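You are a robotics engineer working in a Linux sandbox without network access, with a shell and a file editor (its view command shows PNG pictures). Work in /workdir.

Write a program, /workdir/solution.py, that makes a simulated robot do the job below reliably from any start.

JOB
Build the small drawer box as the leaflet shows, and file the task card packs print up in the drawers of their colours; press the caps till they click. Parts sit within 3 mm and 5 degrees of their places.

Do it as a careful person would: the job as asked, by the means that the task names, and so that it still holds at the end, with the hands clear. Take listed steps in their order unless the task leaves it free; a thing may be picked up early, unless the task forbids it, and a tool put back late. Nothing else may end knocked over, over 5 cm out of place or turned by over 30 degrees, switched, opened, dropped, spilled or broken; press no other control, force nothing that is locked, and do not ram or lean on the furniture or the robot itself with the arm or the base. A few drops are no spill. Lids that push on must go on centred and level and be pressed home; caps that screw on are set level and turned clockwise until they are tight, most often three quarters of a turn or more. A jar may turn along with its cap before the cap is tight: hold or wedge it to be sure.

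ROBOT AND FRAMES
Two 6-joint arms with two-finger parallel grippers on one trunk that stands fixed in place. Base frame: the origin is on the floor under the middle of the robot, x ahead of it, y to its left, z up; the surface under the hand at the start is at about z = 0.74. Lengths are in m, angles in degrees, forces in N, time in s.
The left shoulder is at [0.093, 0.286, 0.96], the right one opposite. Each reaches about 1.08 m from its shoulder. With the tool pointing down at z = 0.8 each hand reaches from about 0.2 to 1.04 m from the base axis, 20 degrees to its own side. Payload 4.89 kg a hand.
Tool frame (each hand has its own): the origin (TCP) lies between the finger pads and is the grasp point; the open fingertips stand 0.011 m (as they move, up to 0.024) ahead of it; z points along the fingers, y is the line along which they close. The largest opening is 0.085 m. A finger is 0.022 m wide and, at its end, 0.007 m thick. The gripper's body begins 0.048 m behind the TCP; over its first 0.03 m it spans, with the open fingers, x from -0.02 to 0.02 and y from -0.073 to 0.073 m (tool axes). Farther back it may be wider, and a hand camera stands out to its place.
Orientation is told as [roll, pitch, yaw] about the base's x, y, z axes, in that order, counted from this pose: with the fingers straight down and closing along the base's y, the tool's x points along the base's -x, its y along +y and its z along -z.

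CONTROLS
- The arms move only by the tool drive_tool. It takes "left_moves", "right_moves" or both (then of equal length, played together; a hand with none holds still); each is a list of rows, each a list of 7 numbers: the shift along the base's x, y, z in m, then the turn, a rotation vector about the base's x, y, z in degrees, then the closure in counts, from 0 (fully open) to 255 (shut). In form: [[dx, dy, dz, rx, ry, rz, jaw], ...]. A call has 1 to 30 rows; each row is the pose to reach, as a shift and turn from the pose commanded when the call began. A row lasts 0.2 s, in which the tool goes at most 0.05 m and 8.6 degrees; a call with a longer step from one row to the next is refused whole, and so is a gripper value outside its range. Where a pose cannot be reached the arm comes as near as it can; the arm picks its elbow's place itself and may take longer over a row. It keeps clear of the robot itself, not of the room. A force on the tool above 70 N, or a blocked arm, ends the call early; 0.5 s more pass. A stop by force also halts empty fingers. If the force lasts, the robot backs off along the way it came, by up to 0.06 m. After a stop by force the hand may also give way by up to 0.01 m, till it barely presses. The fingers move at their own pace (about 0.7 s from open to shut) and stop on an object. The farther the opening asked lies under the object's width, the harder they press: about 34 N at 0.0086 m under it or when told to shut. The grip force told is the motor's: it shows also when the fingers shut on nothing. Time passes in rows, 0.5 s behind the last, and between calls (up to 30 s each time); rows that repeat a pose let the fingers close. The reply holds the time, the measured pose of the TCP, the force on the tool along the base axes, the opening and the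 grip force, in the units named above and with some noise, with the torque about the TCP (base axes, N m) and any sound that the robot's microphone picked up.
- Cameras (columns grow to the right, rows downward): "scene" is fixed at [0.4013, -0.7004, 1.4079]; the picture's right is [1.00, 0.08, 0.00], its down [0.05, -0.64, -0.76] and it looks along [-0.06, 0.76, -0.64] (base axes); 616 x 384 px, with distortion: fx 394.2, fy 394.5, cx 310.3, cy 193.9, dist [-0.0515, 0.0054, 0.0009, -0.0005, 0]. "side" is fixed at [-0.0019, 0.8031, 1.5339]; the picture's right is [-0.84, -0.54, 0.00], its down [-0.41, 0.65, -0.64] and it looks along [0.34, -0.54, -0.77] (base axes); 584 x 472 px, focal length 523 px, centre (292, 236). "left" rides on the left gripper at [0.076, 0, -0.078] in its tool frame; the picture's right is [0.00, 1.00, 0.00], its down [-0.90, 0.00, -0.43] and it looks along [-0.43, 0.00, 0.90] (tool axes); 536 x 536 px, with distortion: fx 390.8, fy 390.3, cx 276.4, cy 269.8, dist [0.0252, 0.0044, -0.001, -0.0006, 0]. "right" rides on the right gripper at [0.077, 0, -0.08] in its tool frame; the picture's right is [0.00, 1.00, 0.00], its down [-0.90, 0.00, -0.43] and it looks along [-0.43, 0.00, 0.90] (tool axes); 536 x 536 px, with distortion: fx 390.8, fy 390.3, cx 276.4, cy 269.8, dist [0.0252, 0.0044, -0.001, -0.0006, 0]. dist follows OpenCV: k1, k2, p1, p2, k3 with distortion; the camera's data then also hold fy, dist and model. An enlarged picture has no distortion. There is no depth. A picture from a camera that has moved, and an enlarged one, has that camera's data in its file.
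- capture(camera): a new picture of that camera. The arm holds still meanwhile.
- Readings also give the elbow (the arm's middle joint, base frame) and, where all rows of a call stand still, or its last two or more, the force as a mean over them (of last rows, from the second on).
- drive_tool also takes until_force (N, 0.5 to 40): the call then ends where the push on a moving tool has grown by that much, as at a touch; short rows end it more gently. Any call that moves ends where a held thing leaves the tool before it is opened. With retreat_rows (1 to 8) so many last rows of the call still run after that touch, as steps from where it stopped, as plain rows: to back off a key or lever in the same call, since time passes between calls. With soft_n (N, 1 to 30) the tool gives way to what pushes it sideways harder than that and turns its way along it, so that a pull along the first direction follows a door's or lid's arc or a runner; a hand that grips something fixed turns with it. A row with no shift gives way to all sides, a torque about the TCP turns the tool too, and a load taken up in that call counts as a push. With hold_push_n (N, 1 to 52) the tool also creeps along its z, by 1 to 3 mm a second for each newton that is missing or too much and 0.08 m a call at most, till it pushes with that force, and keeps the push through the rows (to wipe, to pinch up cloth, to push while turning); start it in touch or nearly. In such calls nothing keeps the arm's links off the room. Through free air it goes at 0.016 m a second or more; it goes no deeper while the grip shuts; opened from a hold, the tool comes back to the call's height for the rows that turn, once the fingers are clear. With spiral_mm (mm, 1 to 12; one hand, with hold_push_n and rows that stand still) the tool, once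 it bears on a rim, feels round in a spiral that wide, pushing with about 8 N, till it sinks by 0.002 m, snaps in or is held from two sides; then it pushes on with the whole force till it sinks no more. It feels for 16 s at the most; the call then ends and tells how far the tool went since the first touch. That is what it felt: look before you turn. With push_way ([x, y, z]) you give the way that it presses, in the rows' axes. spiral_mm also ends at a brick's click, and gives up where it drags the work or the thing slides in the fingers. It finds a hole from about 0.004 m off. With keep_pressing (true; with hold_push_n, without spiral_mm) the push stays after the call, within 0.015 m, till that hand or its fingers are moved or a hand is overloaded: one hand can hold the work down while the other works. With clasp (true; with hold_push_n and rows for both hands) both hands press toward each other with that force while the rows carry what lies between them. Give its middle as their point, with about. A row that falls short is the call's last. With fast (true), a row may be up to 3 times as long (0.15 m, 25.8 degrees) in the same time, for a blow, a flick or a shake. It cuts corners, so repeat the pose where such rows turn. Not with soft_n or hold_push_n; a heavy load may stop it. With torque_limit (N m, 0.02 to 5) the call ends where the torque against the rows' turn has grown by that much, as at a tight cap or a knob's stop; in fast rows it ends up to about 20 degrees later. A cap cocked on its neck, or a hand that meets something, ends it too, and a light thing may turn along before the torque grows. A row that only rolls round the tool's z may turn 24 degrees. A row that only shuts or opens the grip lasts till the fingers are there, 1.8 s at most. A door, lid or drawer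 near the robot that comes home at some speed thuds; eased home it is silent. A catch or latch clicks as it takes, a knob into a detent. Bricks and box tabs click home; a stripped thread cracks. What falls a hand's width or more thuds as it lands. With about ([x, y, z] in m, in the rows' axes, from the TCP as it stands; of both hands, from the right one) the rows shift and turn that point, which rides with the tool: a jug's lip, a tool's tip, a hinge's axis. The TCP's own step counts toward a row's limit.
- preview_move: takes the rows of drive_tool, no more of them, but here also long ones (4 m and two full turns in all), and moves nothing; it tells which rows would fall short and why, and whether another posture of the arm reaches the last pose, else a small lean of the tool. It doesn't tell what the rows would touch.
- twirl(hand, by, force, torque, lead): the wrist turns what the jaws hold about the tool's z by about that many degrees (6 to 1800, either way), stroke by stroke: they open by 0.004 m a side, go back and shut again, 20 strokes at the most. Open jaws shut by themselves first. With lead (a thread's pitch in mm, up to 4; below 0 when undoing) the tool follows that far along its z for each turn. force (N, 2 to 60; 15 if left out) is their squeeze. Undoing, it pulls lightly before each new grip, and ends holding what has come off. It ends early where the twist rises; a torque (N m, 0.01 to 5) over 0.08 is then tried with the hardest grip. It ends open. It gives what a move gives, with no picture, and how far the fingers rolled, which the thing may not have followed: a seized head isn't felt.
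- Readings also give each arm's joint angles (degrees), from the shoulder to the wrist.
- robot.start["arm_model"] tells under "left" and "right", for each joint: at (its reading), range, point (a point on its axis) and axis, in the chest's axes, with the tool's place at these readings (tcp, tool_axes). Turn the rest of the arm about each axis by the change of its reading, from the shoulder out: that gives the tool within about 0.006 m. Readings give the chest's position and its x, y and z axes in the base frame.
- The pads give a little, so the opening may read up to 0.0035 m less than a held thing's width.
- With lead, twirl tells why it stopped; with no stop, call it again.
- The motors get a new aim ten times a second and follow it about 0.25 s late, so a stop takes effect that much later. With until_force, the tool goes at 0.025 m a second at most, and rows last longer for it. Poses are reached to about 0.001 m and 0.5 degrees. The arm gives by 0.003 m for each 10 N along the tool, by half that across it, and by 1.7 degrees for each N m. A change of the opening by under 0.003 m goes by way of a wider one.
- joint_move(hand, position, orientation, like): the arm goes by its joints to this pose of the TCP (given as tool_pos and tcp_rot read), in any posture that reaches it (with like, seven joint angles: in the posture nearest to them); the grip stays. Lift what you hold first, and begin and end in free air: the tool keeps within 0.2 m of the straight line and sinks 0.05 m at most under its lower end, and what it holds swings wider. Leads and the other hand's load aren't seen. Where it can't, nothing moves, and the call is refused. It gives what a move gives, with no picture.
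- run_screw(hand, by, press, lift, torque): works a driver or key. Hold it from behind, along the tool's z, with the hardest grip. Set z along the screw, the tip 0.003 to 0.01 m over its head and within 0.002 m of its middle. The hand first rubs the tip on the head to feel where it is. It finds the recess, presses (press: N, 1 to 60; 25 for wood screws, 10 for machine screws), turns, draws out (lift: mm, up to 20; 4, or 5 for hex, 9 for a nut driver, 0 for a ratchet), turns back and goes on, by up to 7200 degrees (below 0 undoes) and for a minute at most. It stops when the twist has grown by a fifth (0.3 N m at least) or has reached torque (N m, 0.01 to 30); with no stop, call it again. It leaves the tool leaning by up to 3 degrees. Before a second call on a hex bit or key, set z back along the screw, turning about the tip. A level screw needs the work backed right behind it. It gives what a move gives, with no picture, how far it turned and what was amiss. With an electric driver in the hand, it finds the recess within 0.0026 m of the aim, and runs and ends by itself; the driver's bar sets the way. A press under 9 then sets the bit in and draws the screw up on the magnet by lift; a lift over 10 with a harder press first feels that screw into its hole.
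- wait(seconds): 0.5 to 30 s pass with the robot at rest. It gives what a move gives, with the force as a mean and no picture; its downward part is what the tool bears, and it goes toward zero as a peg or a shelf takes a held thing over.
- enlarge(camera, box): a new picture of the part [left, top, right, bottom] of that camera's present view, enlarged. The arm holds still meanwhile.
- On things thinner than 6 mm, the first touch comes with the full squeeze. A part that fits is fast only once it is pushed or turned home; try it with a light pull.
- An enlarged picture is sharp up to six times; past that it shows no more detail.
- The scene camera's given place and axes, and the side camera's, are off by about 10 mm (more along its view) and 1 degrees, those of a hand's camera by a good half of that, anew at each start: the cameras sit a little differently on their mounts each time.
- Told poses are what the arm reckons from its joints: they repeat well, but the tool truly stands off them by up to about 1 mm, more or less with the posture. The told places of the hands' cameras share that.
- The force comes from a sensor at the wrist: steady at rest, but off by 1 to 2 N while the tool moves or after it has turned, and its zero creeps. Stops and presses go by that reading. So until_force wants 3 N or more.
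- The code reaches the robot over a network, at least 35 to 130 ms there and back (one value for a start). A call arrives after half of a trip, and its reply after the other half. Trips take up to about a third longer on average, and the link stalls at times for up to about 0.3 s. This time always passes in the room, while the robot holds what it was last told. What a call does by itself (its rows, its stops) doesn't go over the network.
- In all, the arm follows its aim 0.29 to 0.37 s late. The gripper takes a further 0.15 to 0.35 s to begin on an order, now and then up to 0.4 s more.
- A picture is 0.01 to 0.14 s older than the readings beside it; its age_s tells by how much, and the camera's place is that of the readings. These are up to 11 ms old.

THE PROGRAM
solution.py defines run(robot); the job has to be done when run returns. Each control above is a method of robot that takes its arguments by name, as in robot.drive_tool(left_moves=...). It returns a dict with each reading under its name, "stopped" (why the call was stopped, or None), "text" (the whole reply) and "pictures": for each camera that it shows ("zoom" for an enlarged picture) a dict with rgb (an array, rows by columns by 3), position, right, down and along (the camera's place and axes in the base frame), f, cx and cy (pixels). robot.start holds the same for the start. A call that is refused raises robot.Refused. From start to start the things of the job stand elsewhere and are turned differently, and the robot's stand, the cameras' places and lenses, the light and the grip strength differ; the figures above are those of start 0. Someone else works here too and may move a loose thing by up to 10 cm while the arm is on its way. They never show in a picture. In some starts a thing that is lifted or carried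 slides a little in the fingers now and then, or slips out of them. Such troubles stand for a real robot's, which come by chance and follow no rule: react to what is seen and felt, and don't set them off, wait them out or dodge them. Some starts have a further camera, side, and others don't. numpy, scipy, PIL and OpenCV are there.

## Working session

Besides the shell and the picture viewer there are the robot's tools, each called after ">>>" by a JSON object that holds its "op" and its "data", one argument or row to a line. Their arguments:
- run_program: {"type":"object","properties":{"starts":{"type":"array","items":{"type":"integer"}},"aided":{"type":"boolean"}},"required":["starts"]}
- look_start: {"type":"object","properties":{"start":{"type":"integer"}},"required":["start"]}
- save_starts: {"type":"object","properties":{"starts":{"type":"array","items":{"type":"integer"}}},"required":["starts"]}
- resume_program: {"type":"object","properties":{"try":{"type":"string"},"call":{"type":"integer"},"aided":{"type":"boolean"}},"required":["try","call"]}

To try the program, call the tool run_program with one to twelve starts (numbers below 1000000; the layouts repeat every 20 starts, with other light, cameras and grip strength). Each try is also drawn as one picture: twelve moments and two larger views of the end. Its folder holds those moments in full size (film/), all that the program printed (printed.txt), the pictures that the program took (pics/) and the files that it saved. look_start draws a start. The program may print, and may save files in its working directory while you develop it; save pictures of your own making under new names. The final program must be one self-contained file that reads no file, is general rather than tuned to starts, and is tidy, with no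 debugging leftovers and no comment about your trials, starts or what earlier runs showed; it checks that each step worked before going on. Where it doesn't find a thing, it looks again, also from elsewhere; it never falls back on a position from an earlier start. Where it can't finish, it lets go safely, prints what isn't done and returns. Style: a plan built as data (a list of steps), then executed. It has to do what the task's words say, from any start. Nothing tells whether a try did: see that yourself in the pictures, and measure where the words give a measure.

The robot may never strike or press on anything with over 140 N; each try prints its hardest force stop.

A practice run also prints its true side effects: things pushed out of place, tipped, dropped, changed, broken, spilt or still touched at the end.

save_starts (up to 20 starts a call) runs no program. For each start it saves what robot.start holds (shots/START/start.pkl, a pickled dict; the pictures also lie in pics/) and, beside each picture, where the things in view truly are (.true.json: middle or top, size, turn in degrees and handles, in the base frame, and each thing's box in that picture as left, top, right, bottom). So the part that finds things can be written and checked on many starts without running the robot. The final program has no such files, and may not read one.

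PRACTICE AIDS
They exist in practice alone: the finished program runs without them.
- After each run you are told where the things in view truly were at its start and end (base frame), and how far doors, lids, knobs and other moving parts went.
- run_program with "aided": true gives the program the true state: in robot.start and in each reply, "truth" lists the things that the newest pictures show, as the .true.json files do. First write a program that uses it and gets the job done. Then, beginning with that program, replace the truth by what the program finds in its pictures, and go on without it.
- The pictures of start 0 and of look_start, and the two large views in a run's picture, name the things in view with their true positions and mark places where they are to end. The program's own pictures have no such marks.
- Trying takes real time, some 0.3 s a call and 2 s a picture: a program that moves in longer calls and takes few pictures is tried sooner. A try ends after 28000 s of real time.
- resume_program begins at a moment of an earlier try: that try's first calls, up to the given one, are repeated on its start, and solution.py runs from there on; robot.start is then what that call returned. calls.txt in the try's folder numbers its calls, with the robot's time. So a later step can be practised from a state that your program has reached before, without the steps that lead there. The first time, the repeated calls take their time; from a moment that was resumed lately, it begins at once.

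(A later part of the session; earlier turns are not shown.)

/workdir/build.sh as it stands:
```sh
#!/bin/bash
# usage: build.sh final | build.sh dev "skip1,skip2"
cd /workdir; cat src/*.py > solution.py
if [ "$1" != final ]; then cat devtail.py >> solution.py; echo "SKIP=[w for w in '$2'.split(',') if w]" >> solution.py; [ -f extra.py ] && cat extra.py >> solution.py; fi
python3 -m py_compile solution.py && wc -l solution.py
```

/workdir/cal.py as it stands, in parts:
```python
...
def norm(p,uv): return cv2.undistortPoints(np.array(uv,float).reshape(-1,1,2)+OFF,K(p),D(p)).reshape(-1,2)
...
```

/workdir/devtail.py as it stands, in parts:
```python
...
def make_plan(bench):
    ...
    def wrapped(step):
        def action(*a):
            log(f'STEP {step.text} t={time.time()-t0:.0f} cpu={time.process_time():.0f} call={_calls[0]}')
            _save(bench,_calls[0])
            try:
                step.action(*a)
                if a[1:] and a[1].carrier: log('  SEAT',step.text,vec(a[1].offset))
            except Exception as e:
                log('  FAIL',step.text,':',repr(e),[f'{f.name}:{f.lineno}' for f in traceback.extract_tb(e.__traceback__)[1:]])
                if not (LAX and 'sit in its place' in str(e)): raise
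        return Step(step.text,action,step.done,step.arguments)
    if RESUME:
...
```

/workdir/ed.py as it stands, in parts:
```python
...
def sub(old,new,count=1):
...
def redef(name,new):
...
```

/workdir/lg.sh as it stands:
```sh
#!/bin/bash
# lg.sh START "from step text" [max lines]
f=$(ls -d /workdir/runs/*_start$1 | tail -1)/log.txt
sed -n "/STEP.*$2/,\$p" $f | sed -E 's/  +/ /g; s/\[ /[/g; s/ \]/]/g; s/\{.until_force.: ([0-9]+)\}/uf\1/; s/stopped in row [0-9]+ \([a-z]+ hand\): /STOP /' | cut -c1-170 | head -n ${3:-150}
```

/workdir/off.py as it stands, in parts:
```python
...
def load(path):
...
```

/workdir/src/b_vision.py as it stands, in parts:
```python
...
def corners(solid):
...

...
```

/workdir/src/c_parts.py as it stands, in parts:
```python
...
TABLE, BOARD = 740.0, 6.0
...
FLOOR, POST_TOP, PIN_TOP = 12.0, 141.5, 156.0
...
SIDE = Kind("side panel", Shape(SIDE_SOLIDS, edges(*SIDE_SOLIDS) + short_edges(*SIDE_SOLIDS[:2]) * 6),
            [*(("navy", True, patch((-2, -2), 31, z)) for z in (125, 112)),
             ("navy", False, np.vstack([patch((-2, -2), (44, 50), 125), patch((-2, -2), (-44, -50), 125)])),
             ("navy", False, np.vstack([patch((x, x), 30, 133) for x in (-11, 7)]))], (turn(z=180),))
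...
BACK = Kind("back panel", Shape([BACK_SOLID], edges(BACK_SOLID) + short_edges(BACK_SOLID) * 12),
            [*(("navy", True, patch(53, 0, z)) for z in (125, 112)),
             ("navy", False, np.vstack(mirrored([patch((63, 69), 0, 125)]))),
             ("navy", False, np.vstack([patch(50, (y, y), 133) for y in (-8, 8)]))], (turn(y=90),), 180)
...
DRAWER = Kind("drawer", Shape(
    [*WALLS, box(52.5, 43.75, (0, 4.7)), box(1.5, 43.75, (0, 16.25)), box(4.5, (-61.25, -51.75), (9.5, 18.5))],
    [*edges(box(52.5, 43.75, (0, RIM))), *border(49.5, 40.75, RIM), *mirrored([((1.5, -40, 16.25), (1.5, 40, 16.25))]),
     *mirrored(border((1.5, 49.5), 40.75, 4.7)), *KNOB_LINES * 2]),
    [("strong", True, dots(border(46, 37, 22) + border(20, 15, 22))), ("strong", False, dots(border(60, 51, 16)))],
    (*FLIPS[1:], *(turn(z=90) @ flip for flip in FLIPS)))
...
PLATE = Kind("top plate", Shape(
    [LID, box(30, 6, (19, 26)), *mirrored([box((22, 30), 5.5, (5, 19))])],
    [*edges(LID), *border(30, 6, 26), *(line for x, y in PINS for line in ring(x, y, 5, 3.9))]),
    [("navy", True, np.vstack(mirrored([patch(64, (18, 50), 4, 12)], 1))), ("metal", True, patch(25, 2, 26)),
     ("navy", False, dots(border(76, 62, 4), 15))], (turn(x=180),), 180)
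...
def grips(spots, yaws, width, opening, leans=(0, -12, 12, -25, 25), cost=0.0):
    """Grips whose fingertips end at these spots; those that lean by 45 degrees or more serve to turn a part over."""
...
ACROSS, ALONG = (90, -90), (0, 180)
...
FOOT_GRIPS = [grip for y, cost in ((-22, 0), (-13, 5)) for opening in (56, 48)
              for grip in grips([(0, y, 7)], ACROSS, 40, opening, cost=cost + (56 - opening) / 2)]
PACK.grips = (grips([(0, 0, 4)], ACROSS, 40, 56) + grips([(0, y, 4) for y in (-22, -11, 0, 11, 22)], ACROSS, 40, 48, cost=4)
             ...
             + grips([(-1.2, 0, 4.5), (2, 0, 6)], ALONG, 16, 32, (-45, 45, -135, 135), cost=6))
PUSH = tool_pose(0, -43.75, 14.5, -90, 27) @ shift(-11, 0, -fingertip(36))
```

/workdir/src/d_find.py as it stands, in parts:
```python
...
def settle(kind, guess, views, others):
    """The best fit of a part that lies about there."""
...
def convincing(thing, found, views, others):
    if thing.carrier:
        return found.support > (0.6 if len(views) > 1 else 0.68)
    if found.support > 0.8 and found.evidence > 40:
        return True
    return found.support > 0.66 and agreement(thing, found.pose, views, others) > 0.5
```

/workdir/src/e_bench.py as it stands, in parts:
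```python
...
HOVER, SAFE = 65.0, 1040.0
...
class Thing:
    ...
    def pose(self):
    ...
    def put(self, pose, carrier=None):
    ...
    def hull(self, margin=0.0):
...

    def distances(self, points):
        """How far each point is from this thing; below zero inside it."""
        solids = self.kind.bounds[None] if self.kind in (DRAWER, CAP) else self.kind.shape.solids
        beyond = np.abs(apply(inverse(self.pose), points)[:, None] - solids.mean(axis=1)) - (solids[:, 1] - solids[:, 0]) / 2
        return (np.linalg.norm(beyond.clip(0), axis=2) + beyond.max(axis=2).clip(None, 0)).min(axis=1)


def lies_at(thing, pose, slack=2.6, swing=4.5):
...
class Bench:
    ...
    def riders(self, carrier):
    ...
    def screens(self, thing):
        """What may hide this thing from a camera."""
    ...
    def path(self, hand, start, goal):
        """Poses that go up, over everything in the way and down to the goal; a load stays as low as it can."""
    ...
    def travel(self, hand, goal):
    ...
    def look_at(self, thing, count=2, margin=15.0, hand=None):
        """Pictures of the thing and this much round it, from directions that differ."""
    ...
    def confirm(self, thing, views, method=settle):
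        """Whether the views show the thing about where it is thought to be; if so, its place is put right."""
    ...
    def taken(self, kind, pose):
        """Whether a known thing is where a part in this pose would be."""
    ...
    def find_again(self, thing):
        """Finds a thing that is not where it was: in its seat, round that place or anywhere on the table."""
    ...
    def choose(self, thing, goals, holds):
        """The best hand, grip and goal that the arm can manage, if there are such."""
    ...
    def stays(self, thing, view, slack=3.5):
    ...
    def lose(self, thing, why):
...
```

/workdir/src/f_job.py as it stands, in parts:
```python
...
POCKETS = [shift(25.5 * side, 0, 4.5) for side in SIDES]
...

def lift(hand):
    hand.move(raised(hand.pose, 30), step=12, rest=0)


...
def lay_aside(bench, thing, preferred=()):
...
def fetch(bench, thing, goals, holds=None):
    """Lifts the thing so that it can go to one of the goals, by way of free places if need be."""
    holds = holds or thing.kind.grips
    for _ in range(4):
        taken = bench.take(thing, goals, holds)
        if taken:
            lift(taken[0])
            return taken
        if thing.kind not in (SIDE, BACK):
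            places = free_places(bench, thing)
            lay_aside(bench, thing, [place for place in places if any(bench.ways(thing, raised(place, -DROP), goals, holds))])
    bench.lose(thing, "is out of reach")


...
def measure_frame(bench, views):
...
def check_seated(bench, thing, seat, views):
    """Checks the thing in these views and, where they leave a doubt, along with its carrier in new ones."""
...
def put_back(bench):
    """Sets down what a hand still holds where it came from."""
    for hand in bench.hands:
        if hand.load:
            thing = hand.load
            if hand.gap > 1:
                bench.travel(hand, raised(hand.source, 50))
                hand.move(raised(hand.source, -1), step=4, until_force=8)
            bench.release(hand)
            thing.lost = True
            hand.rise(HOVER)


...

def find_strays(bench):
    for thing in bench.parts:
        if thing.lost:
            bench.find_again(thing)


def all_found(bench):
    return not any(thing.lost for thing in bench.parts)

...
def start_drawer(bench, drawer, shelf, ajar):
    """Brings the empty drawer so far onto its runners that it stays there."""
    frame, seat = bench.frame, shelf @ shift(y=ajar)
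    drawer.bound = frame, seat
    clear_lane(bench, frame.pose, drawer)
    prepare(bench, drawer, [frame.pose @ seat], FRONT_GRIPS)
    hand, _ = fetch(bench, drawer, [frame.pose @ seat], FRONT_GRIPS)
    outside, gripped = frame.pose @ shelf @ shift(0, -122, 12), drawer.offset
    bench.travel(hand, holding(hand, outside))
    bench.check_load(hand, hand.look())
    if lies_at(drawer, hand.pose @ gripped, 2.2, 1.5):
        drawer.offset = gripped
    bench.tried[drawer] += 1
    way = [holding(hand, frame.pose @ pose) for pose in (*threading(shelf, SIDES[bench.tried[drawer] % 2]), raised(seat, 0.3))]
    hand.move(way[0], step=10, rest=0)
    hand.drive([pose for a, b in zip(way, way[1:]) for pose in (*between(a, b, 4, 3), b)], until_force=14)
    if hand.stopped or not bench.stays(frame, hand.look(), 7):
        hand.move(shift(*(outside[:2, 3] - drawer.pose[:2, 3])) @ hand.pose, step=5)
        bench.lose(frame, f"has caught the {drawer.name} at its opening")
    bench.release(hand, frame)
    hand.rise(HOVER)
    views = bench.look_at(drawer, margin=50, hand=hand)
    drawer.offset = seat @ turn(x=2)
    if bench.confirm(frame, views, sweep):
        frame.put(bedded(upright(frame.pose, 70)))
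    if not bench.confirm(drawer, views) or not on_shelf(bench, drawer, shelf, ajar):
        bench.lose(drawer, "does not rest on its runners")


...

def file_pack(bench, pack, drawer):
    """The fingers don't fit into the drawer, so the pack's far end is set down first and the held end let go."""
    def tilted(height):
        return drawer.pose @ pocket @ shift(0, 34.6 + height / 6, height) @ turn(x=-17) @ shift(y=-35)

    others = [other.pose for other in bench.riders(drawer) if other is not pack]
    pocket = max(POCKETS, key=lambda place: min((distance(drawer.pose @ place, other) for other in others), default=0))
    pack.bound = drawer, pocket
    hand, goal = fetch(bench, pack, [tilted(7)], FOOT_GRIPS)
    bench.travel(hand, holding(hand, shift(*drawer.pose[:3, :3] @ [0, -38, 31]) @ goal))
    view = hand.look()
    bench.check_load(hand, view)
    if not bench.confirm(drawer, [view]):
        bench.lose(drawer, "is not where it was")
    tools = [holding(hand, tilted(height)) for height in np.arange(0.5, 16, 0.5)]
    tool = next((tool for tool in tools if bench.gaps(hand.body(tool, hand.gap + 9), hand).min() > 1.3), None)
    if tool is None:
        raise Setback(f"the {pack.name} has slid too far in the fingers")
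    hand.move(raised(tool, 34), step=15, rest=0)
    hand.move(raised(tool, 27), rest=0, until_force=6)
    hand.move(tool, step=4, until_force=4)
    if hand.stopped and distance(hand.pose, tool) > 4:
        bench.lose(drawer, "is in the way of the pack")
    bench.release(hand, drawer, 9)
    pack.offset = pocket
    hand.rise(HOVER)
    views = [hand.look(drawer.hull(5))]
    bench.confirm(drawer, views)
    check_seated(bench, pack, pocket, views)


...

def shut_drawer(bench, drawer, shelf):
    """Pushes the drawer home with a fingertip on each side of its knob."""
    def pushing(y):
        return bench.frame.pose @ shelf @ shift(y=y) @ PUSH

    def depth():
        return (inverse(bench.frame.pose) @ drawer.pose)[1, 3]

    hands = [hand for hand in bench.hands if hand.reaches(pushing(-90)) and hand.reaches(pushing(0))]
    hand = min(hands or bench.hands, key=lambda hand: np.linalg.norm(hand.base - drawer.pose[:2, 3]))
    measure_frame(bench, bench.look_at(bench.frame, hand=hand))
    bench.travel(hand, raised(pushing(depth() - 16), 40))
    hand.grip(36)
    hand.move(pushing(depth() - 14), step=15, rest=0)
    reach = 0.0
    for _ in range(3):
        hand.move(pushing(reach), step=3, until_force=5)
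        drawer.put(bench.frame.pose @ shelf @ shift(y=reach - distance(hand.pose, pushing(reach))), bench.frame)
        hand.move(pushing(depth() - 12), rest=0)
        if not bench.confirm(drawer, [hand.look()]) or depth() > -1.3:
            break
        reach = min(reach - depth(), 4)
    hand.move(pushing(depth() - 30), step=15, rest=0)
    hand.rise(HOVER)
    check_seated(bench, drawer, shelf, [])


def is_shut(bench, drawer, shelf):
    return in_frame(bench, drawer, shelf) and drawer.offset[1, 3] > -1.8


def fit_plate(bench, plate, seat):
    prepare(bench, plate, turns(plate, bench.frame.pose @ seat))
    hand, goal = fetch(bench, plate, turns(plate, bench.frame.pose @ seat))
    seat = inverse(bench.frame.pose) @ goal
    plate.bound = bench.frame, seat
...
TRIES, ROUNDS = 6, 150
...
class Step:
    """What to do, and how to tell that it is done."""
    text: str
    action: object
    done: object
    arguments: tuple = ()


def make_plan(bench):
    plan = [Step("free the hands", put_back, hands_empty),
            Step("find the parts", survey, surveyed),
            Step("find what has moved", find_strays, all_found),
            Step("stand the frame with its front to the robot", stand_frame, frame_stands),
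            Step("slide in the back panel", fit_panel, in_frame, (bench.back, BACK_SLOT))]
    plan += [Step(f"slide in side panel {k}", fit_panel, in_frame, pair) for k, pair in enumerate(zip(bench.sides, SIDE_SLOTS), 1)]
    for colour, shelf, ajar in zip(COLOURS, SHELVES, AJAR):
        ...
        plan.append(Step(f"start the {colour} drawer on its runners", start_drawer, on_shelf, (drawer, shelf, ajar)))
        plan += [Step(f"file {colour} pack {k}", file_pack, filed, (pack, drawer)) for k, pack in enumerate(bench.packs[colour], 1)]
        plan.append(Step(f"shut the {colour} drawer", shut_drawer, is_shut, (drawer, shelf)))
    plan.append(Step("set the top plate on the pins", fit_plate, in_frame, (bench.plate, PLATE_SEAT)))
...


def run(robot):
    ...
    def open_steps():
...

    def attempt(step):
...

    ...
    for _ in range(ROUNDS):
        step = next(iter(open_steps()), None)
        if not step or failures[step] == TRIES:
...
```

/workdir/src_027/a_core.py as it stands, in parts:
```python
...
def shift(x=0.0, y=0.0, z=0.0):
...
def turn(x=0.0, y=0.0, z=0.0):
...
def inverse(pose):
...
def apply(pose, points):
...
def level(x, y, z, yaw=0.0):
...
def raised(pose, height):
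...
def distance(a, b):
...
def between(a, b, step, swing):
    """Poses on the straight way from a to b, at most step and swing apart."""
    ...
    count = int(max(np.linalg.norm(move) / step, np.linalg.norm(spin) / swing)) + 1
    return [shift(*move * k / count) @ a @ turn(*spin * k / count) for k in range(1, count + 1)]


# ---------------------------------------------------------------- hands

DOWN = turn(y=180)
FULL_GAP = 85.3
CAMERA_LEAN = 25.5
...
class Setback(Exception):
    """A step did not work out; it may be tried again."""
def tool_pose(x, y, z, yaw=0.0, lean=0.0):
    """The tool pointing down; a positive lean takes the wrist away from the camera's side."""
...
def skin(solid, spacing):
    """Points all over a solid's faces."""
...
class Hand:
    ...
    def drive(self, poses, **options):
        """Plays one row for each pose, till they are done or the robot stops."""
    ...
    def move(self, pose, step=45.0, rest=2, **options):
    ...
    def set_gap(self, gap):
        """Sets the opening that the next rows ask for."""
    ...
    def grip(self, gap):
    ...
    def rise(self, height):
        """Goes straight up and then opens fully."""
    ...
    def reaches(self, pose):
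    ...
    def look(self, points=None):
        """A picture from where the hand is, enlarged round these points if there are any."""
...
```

```bash
cd /workdir && cat src/b_vision.py
```

```text
# ---------------------------------------------------------------- shapes

def box(x, y, z):
    """A solid given by its span along each axis; a single number spans both ways from zero."""
    return np.array([sorted(span) if np.ndim(span) else (-span, span) for span in (x, y, z)], float).T


def corners(solid):
    return np.array(list(itertools.product(*solid.T)))


def edges(*solids):
    lines = {(tuple(a), tuple(b)) for solid in solids for a, b in itertools.combinations(corners(solid), 2)
             if np.count_nonzero(a != b) == 1}
    return sorted(lines)


def ring(x, y, z, radius, count=12):
    points = [(x + radius * np.cos(a), y + radius * np.sin(a), z) for a in np.linspace(0, 2 * np.pi, count + 1)]
    return list(zip(points, points[1:]))


class Shape:
    """Solids that take up room and hide what is behind them, and the edges to look for.

    Contours are lines that show only where they form the outline.
    """

    def __init__(self, solids, lines, spacing=3.0, contours=()):
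        self.solids = np.sort(np.reshape(solids, (-1, 2, 3)), axis=1)
        points, tangents, sharp = [], [], []
        for index, (a, b) in enumerate(np.array([*lines, *contours], float)):
            count = max(1, round(np.linalg.norm(b - a) / spacing))
            points += [a + (b - a) * (k + 0.5) / count for k in range(count)]
            tangents += [unit(b - a)] * count
            sharp += [index < len(lines)] * count
        self.points, self.tangents, self.sharp = np.array(points), np.array(tangents), np.array(sharp)

    def hides(self, pose, eye, points):
        eye, points = apply(inverse(pose), eye), apply(inverse(pose), points)
        rays = (points - eye)[:, None] + 1e-9
        low, high = (self.solids[:, 0] + 0.02 - eye) / rays, (self.solids[:, 1] - 0.02 - eye) / rays
        enter, leave = np.minimum(low, high).max(axis=2), np.maximum(low, high).min(axis=2)
        return ((enter < leave) & (enter < 1) & (leave > 0)).any(axis=1)


# ---------------------------------------------------------------- pictures

def sample(image, pixels):
    return cv2.remap(image, pixels.astype(np.float32), None, cv2.INTER_LINEAR, borderMode=cv2.BORDER_REPLICATE)


class View:
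    """A picture of a hand's camera, free of distortion, with the tool's pose at that moment."""

    def __init__(self, hand, picture):
        self.hand, self.tool, self.gap = hand, hand.pose.copy(), hand.gap
        self.focal = np.array([picture["f"], picture.get("fy", picture["f"])])
        self.centre = np.array([picture["cx"], picture["cy"]]) - 0.5
        self.rgb = np.asarray(picture["rgb"], np.float32)
        self.size = np.array(self.rgb.shape[1::-1])
        if picture.get("dist") is not None:
            lens = np.eye(3)
            lens[[0, 1], [0, 1]], lens[:2, 2] = self.focal, self.centre
            maps = cv2.initUndistortRectifyMap(lens, np.array(picture["dist"], float), None, lens,
                                               tuple(self.size.tolist()), cv2.CV_32FC1)
            self.rgb = cv2.remap(self.rgb, *maps, cv2.INTER_CUBIC, borderMode=cv2.BORDER_REPLICATE).clip(0, 255)
        self.tone = cv2.GaussianBlur(self.rgb, (0, 0), 0.7)

    @property
    def camera(self):
        return self.tool @ self.hand.mount

    @property
    def eye(self):
        return self.camera[:3, 3]

    @cached_property
    def shades(self):
        """Hue, strength of colour and lightness, measured against the table."""
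        return cv2.split(cv2.cvtColor(np.float32(self.tone / self.hand.white), cv2.COLOR_RGB2HSV))

    @cached_property
    def steepness(self):
        """A weight for each pixel that is high where it looks straight down past the fingers."""
        rays = self.rays(np.dstack(np.meshgrid(*map(np.arange, self.size))))
        return np.float32(np.clip(-rays[..., 2], 0, 1) ** 8 * self.open_area)

    def project(self, points):
        local = apply(inverse(self.camera), points)
        return local[..., :2] / np.maximum(local[..., 2:], 1) * self.focal + self.centre

    def rays(self, pixels):
        flat = (np.asarray(pixels, float) - self.centre) / self.focal
        return unit(np.concatenate([flat, np.ones_like(flat[..., :1])], axis=-1) @ self.camera[:3, :3].T)

    def at_height(self, pixels, z):
        rays = self.rays(pixels)
        return self.eye + rays * (z - self.eye[2]) / np.minimum(rays[..., 2:], -1e-3)

    def outline(self, *clouds):
        """A mask of what the hulls of these point clouds cover."""
        mask = np.zeros(self.rgb.shape[:2], np.uint8)
        for cloud in clouds:
            pixels = np.round(self.project(cloud).clip(-9000, 9000)).astype(np.int32)
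            cv2.fillConvexPoly(mask, cv2.convexHull(pixels), 1)
        return mask

    @cached_property
    def open_area(self):
        """A mask of the picture without its border and the hand's own fingers, which have no colour."""
        y, z = self.gap / 2, fingertip(self.gap)
        pad = corners(box(12, (y - 0.8, y + 8.5), (z + 1, z - 39)))
        back = corners(box(9, (y, y + 16), (z - 8, z - 45)))
        link = np.vstack([corners(box(15, (y - 1, y + 20), (z - 35, -45))), corners(box(15, (y - 4, 80), (z - 44, -50)))])
        mask = 1 - self.outline(*(apply(self.tool, part * [1, side, 1]) for part in (pad, back, link) for side in (1, -1)))
        coloured = np.ptp(self.tone, axis=2) > np.maximum(0.35 * self.tone.max(axis=2), 14)
        mask |= cv2.erode(np.uint8(coloured), np.ones((9, 9), np.uint8))
        mask[:4], mask[-4:], mask[:, :4], mask[:, -4:] = 0, 0, 0, 0
        return mask

    def edge_table(self, pixels, normals, reach):
        """For half-pixel steps along each normal: where the nearest colour edge is, and how clear."""
        steps = np.arange(-2 * reach, 2 * reach + 1) / 2
        line = pixels[:, None] + steps[None, :, None] * normals[:, None]
        along = normals[:, None, ::-1] * [1, -1]
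        colour = np.mean([sample(self.tone, line + k * along) for k in (-2, -1, 0, 1, 2)], axis=0)
        light = cv2.blur(colour.mean(axis=2), (11, 1))
        slope = np.linalg.norm(np.gradient(colour, axis=1), axis=2) * 2
        before, after = np.roll(slope, 1, axis=1), np.roll(slope, -1, axis=1)
        clarity = slope / (slope + 4 + 0.06 * light)
        peak = (slope > before) & (slope >= after) & (slope > 2 + 0.015 * light)
        peak &= slope > 0.3 * cv2.dilate(slope, np.ones((1, 13), np.uint8))
        peak[:, [0, -1]] = False
        place = steps + 0.25 * (after - before) / np.maximum(2 * slope - before - after, 1e-6)
        index = np.arange(len(steps))
        left = np.maximum.accumulate(np.where(peak, index, -9999), axis=1)
        right = np.minimum.accumulate(np.where(peak, index, 9999)[:, ::-1], axis=1)[:, ::-1]
        nearest = np.where(index - left <= right - index, left, right).clip(0, len(steps) - 1)
        return np.take_along_axis(np.where(peak, place, 999), nearest, 1), np.take_along_axis(clarity, nearest, 1)


def nudge(change):
    return shift(*change[:3]) @ turn(*change[3:6])


def edge_samples(shape, pose, view, others, past_fingers):
    """The shape's edge points that this view shows, with their pixels and normals."""
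    points = apply(pose, shape.points)
    pixels = view.project(points)
    along = view.project(apply(pose, shape.points + shape.tangents)) - pixels
    seen = ((pixels > 4) & (pixels < view.size - 5)).all(axis=1)
    seen &= np.abs(np.sum(unit(points - view.eye) * (shape.tangents @ pose[:3, :3].T), axis=1)) < 0.997
    if not shape.sharp.all():
        hull = cv2.convexHull(np.float32(pixels))
        depths = np.array([cv2.pointPolygonTest(hull, pixel, True) for pixel in pixels.tolist()])
        seen &= shape.sharp | (depths < 0.005 * np.ptp(pixels, axis=0).min())
    if past_fingers:
        seen &= sample(view.open_area, pixels[None])[0] > 0
    for other, place in [(shape, pose), *others]:
        seen &= ~other.hides(place, view.eye, points)
    return shape.points[seen], pixels[seen], unit(along[seen, ::-1] * [-1, 1])


@dataclass
class Fit:
    pose: np.ndarray
    support: float = 0.0
    count: int = 0
    matches: list = field(default_factory=list)

    @property
    def evidence(self):
        """The number of edge points that were found, less twice those that were not."""
        return self.count * (3 * self.support - 2)


def fit(shape, guess, views, spread, others=(), axes=np.eye(4), past_fingers=True):
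    """Moves the shape from the guess till its edges lie on those of the pictures.

    spread tells how far off the guess may be along and about the given axes of the shape.
    """
    def placed(change):
        return guess @ axes @ nudge(change * spread) @ inverse(axes)

    spread = np.maximum(np.array(spread, float), 1e-3)
    total, result = np.zeros(6), Fit(guess)
    for tries, reach, widths in ((400, 45, (4, 3, 2, 1.5, 1, 1)), (40, 10, (2, 1.5, 1, 1, 0.8)), (1, 5, (1, 0.8, 0.8, 0.8))):
        pose = placed(total)
        found = [(view, *edge_samples(shape, pose, view, others, past_fingers)) for view in views]
        found = [entry for entry in found if len(entry[1])]
        if sum(len(entry[1]) for entry in found) < 6:
            return result
        slopes = np.vstack([
            np.stack([np.sum((view.project(apply(placed(total + 0.01 * axis), points)) - pixels)
                             * normals, axis=1) * 100 for axis in np.eye(6)], axis=1)
            for view, points, pixels, normals in found])
        places, clarity = (np.vstack(part) for part in zip(*(view.edge_table(*rest, reach) for view, _, *rest in found)))
        # One pixel, or as many as 0.3 mm take up, or as many as several views may disagree by.
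        grain = np.concatenate([view.focal[0] * np.maximum(0.3 / np.linalg.norm(apply(pose, points) - view.eye, axis=1),
                                                           0.002 * (len(views) > 1)) for view, points, _, _ in found]).clip(1)
        rows = np.arange(len(slopes))

        def match(changes, width):
            offsets = changes @ slopes.T
            columns = np.round(2 * (offsets + reach)).astype(int).clip(0, 4 * reach)
            misses = (places[rows, columns] - offsets) / grain
            return misses, clarity[rows, columns] * np.exp(-0.5 * (misses / width) ** 2)

        def best(changes, width, count):
            scores = match(changes, width)[1].mean(axis=1) - 0.004 * np.sum((total + changes) ** 2, axis=1)
            return changes[np.argsort(-scores)[:count]]

        changes = np.random.default_rng(0).normal(size=(10 * tries - 9, 6)) * (0.8 if tries > 100 else 0.25)
        changes[0] = 0
        changes = np.vstack([changes[:1], best(changes, widths[0], tries // 5)])
        design = slopes / grain[:, None]
        products = (design[:, :, None] * design[:, None, :]).reshape(-1, 36)
        for width in widths:
            misses, weights = match(changes, width)
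            normal = (weights @ products).reshape(-1, 6, 6) + np.eye(6)
            changes = changes + np.linalg.solve(normal, ((weights * misses) @ design - total - changes)[..., None])[..., 0]
        change = best(changes, widths[-1], 1)
        misses = match(change, 1)[0][0]
        total = total + change[0]
        good, offsets = np.abs(misses) < 1.1, misses * grain + slopes @ change[0]
        ends = np.cumsum([len(entry[1]) for entry in found])[:-1]
        matches = [(view, points[ok], (pixels + normals * offset[:, None])[ok], normals[ok])
                   for (view, points, pixels, normals), ok, offset in zip(found, np.split(good, ends), np.split(offsets, ends))]
        result = Fit(placed(total), good.mean(), len(good), matches)
    return result


# ---------------------------------------------------------------- camera calibration

PAD = FULL_GAP / 2
PAD_LINES = [((-5, PAD, 11), (7, PAD, 11)), ((-10.9, PAD, 5), (-10.9, PAD, -12)), ((11, PAD + 1.6, 6), (11, PAD + 1.6, -23)),
             *[((10, PAD + 0.7, 9.1), (10, PAD + 1.8, 9.1))] * 5]
PAD_EDGES = Shape([], [np.multiply(line, [1, side, 1]) for line in PAD_LINES for side in (1, -1)], spacing=0.7)


def feature_pairs(views):
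    """Pixels that show the same spot, for each two views."""
    sift = cv2.SIFT_create(contrastThreshold=0.015, enable_precise_upscale=True)
    features = []
    for view in views:
        grey = view.rgb.mean(axis=2)
        grey = (grey * 220 / np.percentile(grey, 97)).clip(0, 255).astype(np.uint8)
        keys, codes = sift.detectAndCompute(grey, cv2.erode(view.open_area, np.ones((9, 9), np.uint8)))
        if len(keys) > 8:
            features.append((view, np.array([key.pt for key in keys]), codes))
    pairs = []
    for (a, spots_a, codes_a), (b, spots_b, codes_b) in itertools.combinations(features, 2):
        alike = [first for first, second in cv2.BFMatcher().knnMatch(codes_a, codes_b, k=2)
                 if first.distance < 0.72 * second.distance]
        if len(alike) > 5 and np.linalg.norm(a.eye - b.eye) > 40:
            pairs.append((a, b, spots_a[[m.queryIdx for m in alike]], spots_b[[m.trainIdx for m in alike]]))
    return pairs


def ray_misses(a, b, pixels_a, pixels_b):
    """By how many pixels the rays of two views pass each other."""
    way, rays_b = unit(b.eye - a.eye), b.rays(pixels_b)
    plane_a, plane_b = np.cross(way, a.rays(pixels_a)), np.cross(way, rays_b)
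    return a.focal[0] * np.sum(plane_a * rays_b, axis=1) / np.sqrt(np.sum(plane_a ** 2 + plane_b ** 2, axis=1))


def crossings(a, b, pixels_a, pixels_b):
    rays_a, rays_b = a.rays(pixels_a), b.rays(pixels_b)
    across = np.cross(rays_b, np.cross(rays_a, rays_b))
    return a.eye + rays_a * ((across @ (b.eye - a.eye)) / (np.sum(rays_a * across, axis=1) + 1e-12))[:, None]


def calibrate(hand, views):
    """Finds how the camera sits on the hand, from the open fingers and from spots seen twice.

    Gives those spots' places.
    """
    still = View(hand, {"f": views[0].focal[0], "fy": views[0].focal[1], "cx": views[0].centre[0] + 0.5,
                        "cy": views[0].centre[1] + 0.5, "rgb": np.mean([view.rgb for view in views], axis=0)})
    still.tool = np.eye(4)
    pads = fit(PAD_EDGES, np.eye(4), [still], (5, 5, 5, 0.3, 0.3, 0.6), past_fingers=False)
    if pads.support < 0.6:
        raise Setback(f"the {hand.name} camera does not show its fingers")
    _, points, pixels, normals = pads.matches[0]
    first = hand.mount = inverse(pads.pose) @ hand.mount
    pairs = feature_pairs(views)

    def misses(change):
        hand.mount = first @ nudge(change)
        at_pads = np.sum((still.project(points) - pixels) * normals, axis=1)
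        return np.concatenate([0.7 * at_pads, *(ray_misses(*pair) for pair in pairs)])

    change = np.zeros(6)
    for limit, scale in ((15, 1.5), (2, 0.4), (1, 0.3)):
        keep = [np.abs(ray_misses(*pair)) < limit for pair in pairs]
        pairs = [(a, b, at_a[ok], at_b[ok]) for (a, b, at_a, at_b), ok in zip(pairs, keep) if ok.sum() > 3]
        change = least_squares(misses, change, loss="cauchy", f_scale=scale, xtol=1e-4).x
        misses(change)
    return np.vstack([crossings(*pair) for pair in pairs])
```

```bash
cd /workdir && grep -hE "fit[0-9]+ check_seated" runs/02[3-7]_*/log.txt | awk '{k=$3; n=gsub(/,/,","); for(i=1;i<=NF;i++) if($i ~ /^s=/) s=$i; print k, n+1, s}' | sort | awk '{a[$1" "$2]=a[$1" "$2]" "substr($3,4)} END{for(k in a) print k":"a[k]}' | sort; ./lg.sh 3 "shut the yellow" 30
```

```text
back 1: .60 .82 .87 .90 .90 .92 .92 .93 .95 .00 .00
back 3: .64 .98
cap 1: .74 .84 .86 .88
drawer 1: .90 .93 .93
drawer 3: .44 .49 .50 .55 .63 .66 .91 .96 .96 .96 .96 .98 .98 .98 .98 .98 .98 .98 .98 .99
frame 3: .67 .82 .83 .83 .86 .86 .87 .88 .89 .91 .94 .95 .95 .95 .96 .96 .96 .96 .96 .97 .97 .98 .98
pack 1: .88 .88 .91 .93 .93 .94 .94 .94 .95 .95 .95 .96 .96 .96 .96 .96 .97 .97 .97 .97 .97 .97 .97 .97 .97 .98 .98 .98 .98 .98 .98 .98 .98 .98 .99 .99 .99 .99 .99 .99 .99 .00 .00 .00 .00
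pack 3: .87 .92 .97 .97 .99
side 1: .80 .84 .84 .84 .85 .85 .85 .86 .87 .87 .88 .88 .90 .92 .93 .94 .94 .95 .95 .96 .97
side 3: .77 .85 .90 .92 .92 .92
STEP shut the yellow drawer t=995 cpu=78 call=359
 #361 route l [734.3 269.3 1039.5] F[-0.8 2. -2.9] g85.1 
 #364 route l [591.9 187.9 1041.] F[-0.1 1.8 -0.8] g85.1 
 fit258 sweep frame x1 s=0.96 n=1229 d=[-0.2 -0.3 0.1 -0.1 -0. 0.] at [606.1 195.3 740.1]
 #367 route l [494.2 196.1 1040.5] F[2.3 -5.3 0.] g85.1 
 #368 route l [467.8 196.4 854.9] F[3. -5.1 1.7] g85.1 
 #369 shut_drawer l [467.8 196.4 854.9] F[2.9 -5.4 1.3] g36.0 
 #370 shut_drawer l [471.3 197.3 815.3] F[2.6 -5.8 2.3] g36.0 
 #371 shut_drawer l [483.6 196.9 814.8] F[0.2 0.3 -0.9] g36.0 uf5 STOP the force on the tool changed by as much as was asked; the c 
 #372 shut_drawer l [471.7 197.6 815.8] F[-0.1 0.4 -0.6] g36.0 
 fit259 shut_drawer drawer v[77] s=0.97 n=226 d=[0.4 4.8 -1.1 4. -0.2 0.1] at [552.4 195.7 783.9]
 #374 shut_drawer l [487.3 197.4 815.] F[0.4 0. -0.1] g36.0 uf5 STOP the force on the tool changed by as much as was asked; the c 
 #375 shut_drawer l [475.1 197.2 815.9] F[-0.4 0.2 0.1] g36.0 
 fit260 shut_drawer drawer v[78] s=0.98 n=226 d=[0.4 2.2 -0.8 3.8 -0.1 -0.1] at [553.5 195.6 784.2]
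 #377 shut_drawer l [489.3 196.4 815.5] F[0.1 0.7 0.5] g36.0 uf5 STOP the force on the tool changed by as much as was asked; the c 
 #378 shut_drawer l [476.7 197.4 815.2] F[-0.1 -0.3 0.5] g36.0 
 fit261 shut_drawer drawer v[79] s=0.98 n=228 d=[-0. 2.6 -0.9 3.4 -0. 0.1] at [555.9 196.1 784.1]
 #380 shut_drawer l [461.9 198.1 814.5] F[0.4 0.4 0.7] g36.0 
 #381 rise l [461.9 197.7 879.4] F[-1. 0.5 0.] g36.0 
 #382 rise l [461.9 197.6 879.5] F[-0.5 0.1 -0.4] g85.1 
 #384 route l [521.5 150.5 1040.] F[-0.3 0.6 0.2] g85.1 
 #387 route l [520.4 264. 1040.5] F[-3.4 7. -4.3] g85.1 
 #388 route l [519.6 329.4 1040.] F[-4.7 12.1 -5.4] g85.1 
 #391 route l [731.8 273.5 1039.7] F[-4.3 8.4 -4.] g85.1 
 fit262 check_seated frame v[80, 82, 81] s=0.87 n=1945 d=[-0.1 0.3 -0.1 -0. 0. -0.] at [606.5 195.5 739.9]
 fit263 check_seated drawer v[80, 81, 82] s=0.49 n=327 d=[0.3 1.6 3.2 5.4 -0.5 -0.5] at [608.1 195.1 788.1]
 FAIL shut the yellow drawer : Setback('the yellow drawer is not to be seen in its place') ['shut_drawer:1732', 'check_seated:1533', 'lose:1318']
STEP find what has moved t=1054 cpu=81 call=392
 #394 route l [627.2 196.3 1039.4] F[-2.7 6.6 -2.9] g85.1 
 #397 route l [518. 197.4 1040.3] F[-1.8 5.9 -2.2] g85.1 
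```

```bash
cd /workdir && cat > /tmp/e.py <<'EOF'
import sys; sys.path.insert(0,'/workdir')
from ed import *
sub('''    return [shift(*move * k / count) @ a @ turn(*spin * k / count) for k in range(1, count + 1)]
''','''    return [shift(*move * k / count) @ a @ turn(*spin * k / count) for k in range(1, count + 1)]


def through(corners, step, swing):
    """Poses on straight ways from corner to corner, with a pause at each."""
    return [pose for a, b in zip(corners, corners[1:]) for pose in (*between(a, b, step, swing), b)]
'''.replace('corners','stations').replace('corner','station'))
sub('''    hand.drive([pose for a, b in zip(way, way[1:]) for pose in (*between(a, b, 4, 3), b)], until_force=14)''',
    '''    hand.drive(through(way, 4, 3), until_force=14)''')
sub("lies_at(drawer, hand.pose @ gripped, 2.2, 1.5)","lies_at(drawer, hand.pose @ gripped, 1.5, 1.0)")
sub("return found.support > (0.6 if len(views) > 1 else 0.68)","return found.support > (0.6 if len(views) > 1 and thing.kind is BACK else 0.72)")
redef('shut_drawer','''
def shut_drawer(bench, drawer, shelf):
    """Pushes the drawer home with a fingertip on each side of its knob, raising its sagging front on the way."""
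    def pushing(y, z):
        return bench.frame.pose @ shelf @ shift(0, y, z) @ PUSH

    def depth_and_sag():
        _, y, z = apply(inverse(shelf) @ drawer.offset, FRONT) - FRONT
        return y, np.clip(z, -5.5, 0) if y < -40 and shelf[2, 3] > FLOOR else 0.3

    hands = [hand for hand in bench.hands if hand.reaches(pushing(-90, 0)) and hand.reaches(pushing(0, 0))]
    hand = min(hands or bench.hands, key=lambda hand: np.linalg.norm(hand.base - drawer.pose[:2, 3]))
    views = bench.look_at(bench.frame, margin=35, hand=hand)
    measure_frame(bench, views)
    if not bench.confirm(drawer, views):
        bench.lose(drawer, "is not where it was")
    (depth, sag), reach = depth_and_sag(), 0.0
    bench.travel(hand, pushing(depth - 16, 40))
    hand.grip(36)
    hand.move(pushing(depth - 14, sag), step=15, rest=0)
    for _ in range(4):
        way = [hand.pose, pushing(depth - 3, sag), pushing(min(depth + 11, reach), 0.3), pushing(reach, 0.3)]
        hand.drive(through(way, 3, 3), until_force=6)
        felt = reach - distance(hand.pose, way[-1])
        drawer.offset = shelf @ shift(y=felt)
        hand.move(pushing(felt - 12, 0.3), rest=0)
        seen = bench.confirm(drawer, [hand.look()])
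        depth, sag = depth_and_sag()
        if not seen or depth > -1.3:
            break
        reach = np.clip(felt - depth, 0, 4)
    hand.move(pushing(min(depth, felt) - 30, 0.3), step=15, rest=0)
    hand.rise(HOVER)
    check_seated(bench, drawer, shelf, [])
''')
sub("PUSH = tool_pose(0, -43.75, 14.5, -90, 27)","FRONT = np.array([0, -43.75, 14.5])\nPUSH = tool_pose(*FRONT, -90, 27)")
redef('check_seated','''
def measure_seated(bench, thing, seat, views):
    """Measures the thing in these views and, unless they show it in its seat, along with its carrier in new ones."""
    method = settle_flat if thing.kind in (SIDE, BACK, PLATE) else settle
    if bench.confirm(thing, views, method) and lies_at(thing, thing.carrier.pose @ seat):
        return
    views = bench.look_at(thing, 3, 30)
    bench.confirm(thing.carrier, views)
    thing.offset = max(seat, thing.offset,
                       key=lambda guess: settle(thing.kind, thing.carrier.pose @ guess, views, bench.screens(thing)).evidence)
    if not bench.confirm(thing, views):
        bench.lose(thing, "is not to be seen in its place")
    if not lies_at(thing, thing.carrier.pose @ seat):
        raise Setback(f"the {thing.name} does not sit in its place")
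'''.replace('measure_seated','check_seated'))
sub('''    if not bench.confirm(drawer, [view]):
        bench.lose(drawer, "is not where it was")
    tools''','''    if not bench.confirm(drawer, [view], settle_flat):
        bench.lose(drawer, "is not where it was")
    tools''')
sub("34.6 + height / 6","34.1 + height / 6")
sub('''              for grip in grips([(0, y, 7)], ACROSS, 40, opening, cost=cost + (56 - opening) / 2)]''',
'''              for grip in grips([(0, y, 7)], ACROSS, 40, opening, cost=cost + (56 - opening) / 2) if y < -20 or grip.pose[1, 2] > 0.1]
TOUCHES = [grip for y in (0, -10, -20) for grip in grips([(0, y, 18)], ACROSS, 16, 16, cost=-y / 5)]''')
redef('lift','''
def lift(bench, hand):
    """Lifts the held thing; a drawer that reaches into the frame is drawn out of it first."""
    inside = apply(inverse(bench.frame.pose), hand.load.hull())
    if hand.load.kind is DRAWER and bench.frame.holds(hand.load):
        hand.move(shift(*bench.frame.pose[:2, 1] * (-66 - inside[:, 1].max()), 0.5) @ hand.pose, step=5)
        hand.source = hand.pose
    hand.move(raised(hand.pose, 30), step=12, rest=0)
''')
sub("    lift(hand)\n","    lift(bench, hand)\n")
sub("lift(taken[0])","lift(bench, taken[0])")
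sub('''    def distances(self, points):''','''    def holds(self, other):
        """Whether the other thing reaches into this one."""
        points = apply(inverse(self.pose) @ other.pose, skin(other.kind.bounds, 8))
        return ((points > self.kind.bounds[0] + 2) & (points < self.kind.bounds[1] - 2)).all(axis=1).any()

    def distances(self, points):''')
redef('find_strays','''
def find_strays(bench):
    for thing in bench.parts:
        if thing.lost:
            bench.find_again(thing)
            if thing.bound and thing.bound[0].holds(thing):
                thing.put(thing.pose, thing.bound[0])
''')
sub('''    drawer.bound = frame, seat
''','''    drawer.bound = frame, seat
    if drawer.carrier:
        lay_aside(bench, drawer)
''')
sub('''                hand.move(raised(hand.source, -1), step=4, until_force=8)''',
    '''                hand.move(raised(hand.pose, TABLE - 1 - thing.hull()[:, 2].min()), step=4, until_force=8)''')
redef('filed','''
def pocket_of(pack):
    return min((pack.carrier.pose @ pocket for pocket in POCKETS), key=lambda pocket: distance(pocket, pack.pose))


def filed(bench, pack, drawer):
    return pack.carrier is drawer and not pack.lost and lies_at(pack, pocket_of(pack), 8, 9)


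def centre_pack(bench, pack, drawer):
    """Slides the pack to the middle of its pocket with two fingertips on its top."""
    choice = bench.choose(pack, [pocket_of(pack)], TOUCHES)
    if not choice:
        raise Setback(f"the {pack.name} is out of reach")
    hand, touch, _ = choice
    hand.set_gap(FULL_GAP)
    bench.travel(hand, raised(pack.pose @ touch.pose, HOVER))
    measure_pack(bench, hand, pack)
    if not centred(bench, pack, drawer):
        hand.grip(touch.opening)
        hand.move(raised(pack.pose @ touch.pose, 10), step=15, rest=0)
        hand.move(raised(pack.pose @ touch.pose, -5), step=0.6, until_force=3)
        hand.move(pocket_of(pack) @ inverse(pack.pose) @ hand.pose, step=1)
        pack.put(pocket_of(pack), drawer)
        hand.rise(HOVER)
        measure_pack(bench, hand, pack)


def centred(bench, pack, drawer):
    return filed(bench, pack, drawer) and lies_at(pack, pocket_of(pack), 2.2, 3.5)
''')
sub('''    views = [hand.look(drawer.hull(5))]
    bench.confirm(drawer, views)
    check_seated(bench, pack, pocket, views)
''','''    measure_pack(bench, hand, pack)
''')
sub('''def file_pack(''','''def measure_pack(bench, hand, pack):
    """Measures how the pack lies in its drawer, from where the hand is or else from other places."""
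    def shown(views):
        return bench.confirm(pack.carrier, views) and bench.confirm(pack, views)

    if not shown([hand.look(pack.carrier.hull(5))]) and not shown(bench.look_at(pack, 3, 30)):
        bench.lose(pack, "is not to be seen in its drawer")


def file_pack(''')
sub('''        plan += [Step(f"file {colour} pack {k}", file_pack, filed, (pack, drawer)) for k, pack in enumerate(bench.packs[colour], 1)]
''','''        for k, pack in enumerate(bench.packs[colour], 1):
            plan += [Step(f"file {colour} pack {k}", file_pack, filed, (pack, drawer)),
                     Step(f"centre {colour} pack {k}", centre_pack, centred, (pack, drawer))]
''')
EOF
python3 /tmp/e.py; grep -h "SEAT file" runs/027_*/log.txt | cut -c1-90; grep -n "STEP" runs/027_start2/log.txt | head -30; grep -B3 -A6 "check_seated pack v\[\]" runs/027_*/log.txt | cut -c1-200| head -40
```

```text
  SEAT file green pack 2 [-26.1   2.    4.3  -0.1   0.1  -0.7]
  SEAT file yellow pack 1 [25.   0.4  4.2 -0.2 -0.1 -1. ]
  SEAT file green pack 1 [26.4  0.8  5.  -0.3 -0.1 -0.2]
  SEAT file green pack 2 [-25.7   1.4   4.4  -0.1   0.1   0.2]
  SEAT file yellow pack 1 [25.6 -0.4  5.3 -0.8  0.1  0.2]
  SEAT file yellow pack 2 [-25.4  -0.6   4.7  -0.3   0.   -0.4]
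  SEAT file green pack 1 [25.4  1.4  3.9  1.2 -0.1 -0.5]
  SEAT file green pack 2 [-25.5   0.7   3.4  -0.1  -0.2   0.4]
  SEAT file yellow pack 1 [24.4  0.4  4.3 -0.2  0.1 -0.3]
  SEAT file yellow pack 2 [-25.7   0.8   4.6  -0.5  -0.1  -0.3]
  SEAT file pink pack 2 [-25.8   0.4   4.2  -0.1  -0.1   0.2]
  SEAT file blue pack 1 [25.2  0.6  4.6 -0.5 -0.  -0.5]
  SEAT file blue pack 2 [-25.2   0.5   4.4  -0.4   0.2  -0.1]
  SEAT file green pack 1 [25.6  0.2  4.4 -0.3 -0.3  0.2]
  SEAT file green pack 2 [-24.9   1.8   4.2  -0.1   0.3   1.3]
  SEAT file yellow pack 1 [23.6  1.4  4.2 -0.3 -0.1 -1.4]
  SEAT file yellow pack 2 [-25.    0.5   4.1  -0.2   0.3  -0.1]
  SEAT file green pack 1 [25.5  0.9  3.4  0.3 -0.1  0.5]
  SEAT file green pack 2 [-25.5   0.7   4.3  -0.    0.    0.1]
  SEAT file yellow pack 1 [24.7 -0.4  4.9 -0.8  0.1 -0.1]
  SEAT file yellow pack 2 [-24.8  -0.3   4.4  -0.3   0.1   0.4]
1:STEP find the parts t=0 cpu=1 call=0
56:STEP stand the frame with its front to the robot t=255 cpu=58 call=64
90:STEP slide in the back panel t=399 cpu=75 call=104
122:STEP slide in side panel 1 t=486 cpu=78 call=142
147:STEP slide in side panel 2 t=549 cpu=79 call=168
171:STEP start the green drawer on its runners t=604 cpu=80 call=193
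198:STEP file green pack 1 t=678 cpu=84 call=228
222:STEP file green pack 2 t=734 cpu=85 call=252
248:STEP shut the green drawer t=793 cpu=87 call=278
267:STEP start the yellow drawer on its runners t=840 cpu=90 call=303
294:STEP file yellow pack 1 t=913 cpu=93 call=337
319:STEP file yellow pack 2 t=975 cpu=94 call=362
358:STEP shut the yellow drawer t=1057 cpu=101 call=403
386:STEP find what has moved t=1126 cpu=105 call=438
390:STEP start the yellow drawer on its runners t=1136 cpu=106 call=444
402:STEP find what has moved t=1161 cpu=108 call=460
406:STEP start the yellow drawer on its runners t=1170 cpu=109 call=466
419:STEP find what has moved t=1199 cpu=111 call=483
423:STEP start the yellow drawer on its runners t=1209 cpu=112 call=489
435:STEP find what has moved t=1233 cpu=114 call=505
439:STEP start the yellow drawer on its runners t=1242 cpu=116 call=511
451:STEP find what has moved t=1267 cpu=117 call=527
455:STEP start the yellow drawer on its runners t=1275 cpu=119 call=533
468:STEP find what has moved t=1301 cpu=120 call=550
472:STEP start the yellow drawer on its runners t=1312 cpu=122 call=556
484:STEP find what has moved t=1334 cpu=124 call=572
488:STEP take the hands away t=1342 cpu=125 call=578
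```

```bash
cd /workdir && cat > /tmp/e.py <<'EOF'
import sys; sys.path.insert(0,'/workdir')
from ed import *
redef('measure_pack','''
def measure_pack(bench, hand, pack):
    """Measures how the pack lies in its drawer, from where the hand is or else from other places."""
    def shown(views, method):
        return bench.confirm(pack.carrier, views) and bench.confirm(pack, views, method)

    if not shown([hand.look(pack.carrier.hull(5))], settle_flat) and not shown(bench.look_at(pack, 3, 30), close_look):
        bench.lose(pack, "is not to be seen in its drawer")
''')
sub('''        bench.lose(drawer, "is not where it was")
    (depth''','''        bench.lose(drawer, "is not where it was")
    for pack in bench.riders(drawer):
        if not any(bench.stays(pack, view) for view in views):
            bench.lose(pack, "is no longer in its drawer")
    (depth''')
sub('''    """What to do, and how to tell that it is done."""
    text: str
    action: object
    done: object
    arguments: tuple = ()
''','''    """What to do, how to tell that it is done, and whether the later steps depend on it."""
    text: str
    action: object
    done: object
    arguments: tuple = ()
    vital: bool = True
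''')
sub("centre_pack, centred, (pack, drawer))","centre_pack, centred, (pack, drawer), vital=False)")
sub("step = next(iter(open_steps()), None)","step = next((step for step in open_steps() if step.vital or failures[step] < TRIES), None)")
EOF
python3 /tmp/e.py; sed -i 's/return Step(step.text,action,step.done,step.arguments)/return Step(step.text,action,step.done,step.arguments,step.vital)/' devtail.py
cat > extra.py <<'EOF'
RESUME=("027_start2",337)
_fp=file_pack; _rng=np.random.default_rng(1)
def file_pack(bench,pack,drawer):
    global POCKETS
    keep=POCKETS; POCKETS=[p@level(*_rng.choice([-2.5,2.5],2),0,_rng.uniform(-2,2)) for p in keep]
    try: _fp(bench,pack,drawer)
    finally: POCKETS=keep
EOF
./build.sh dev "plate,cap"
```

```text
2013 solution.py
```

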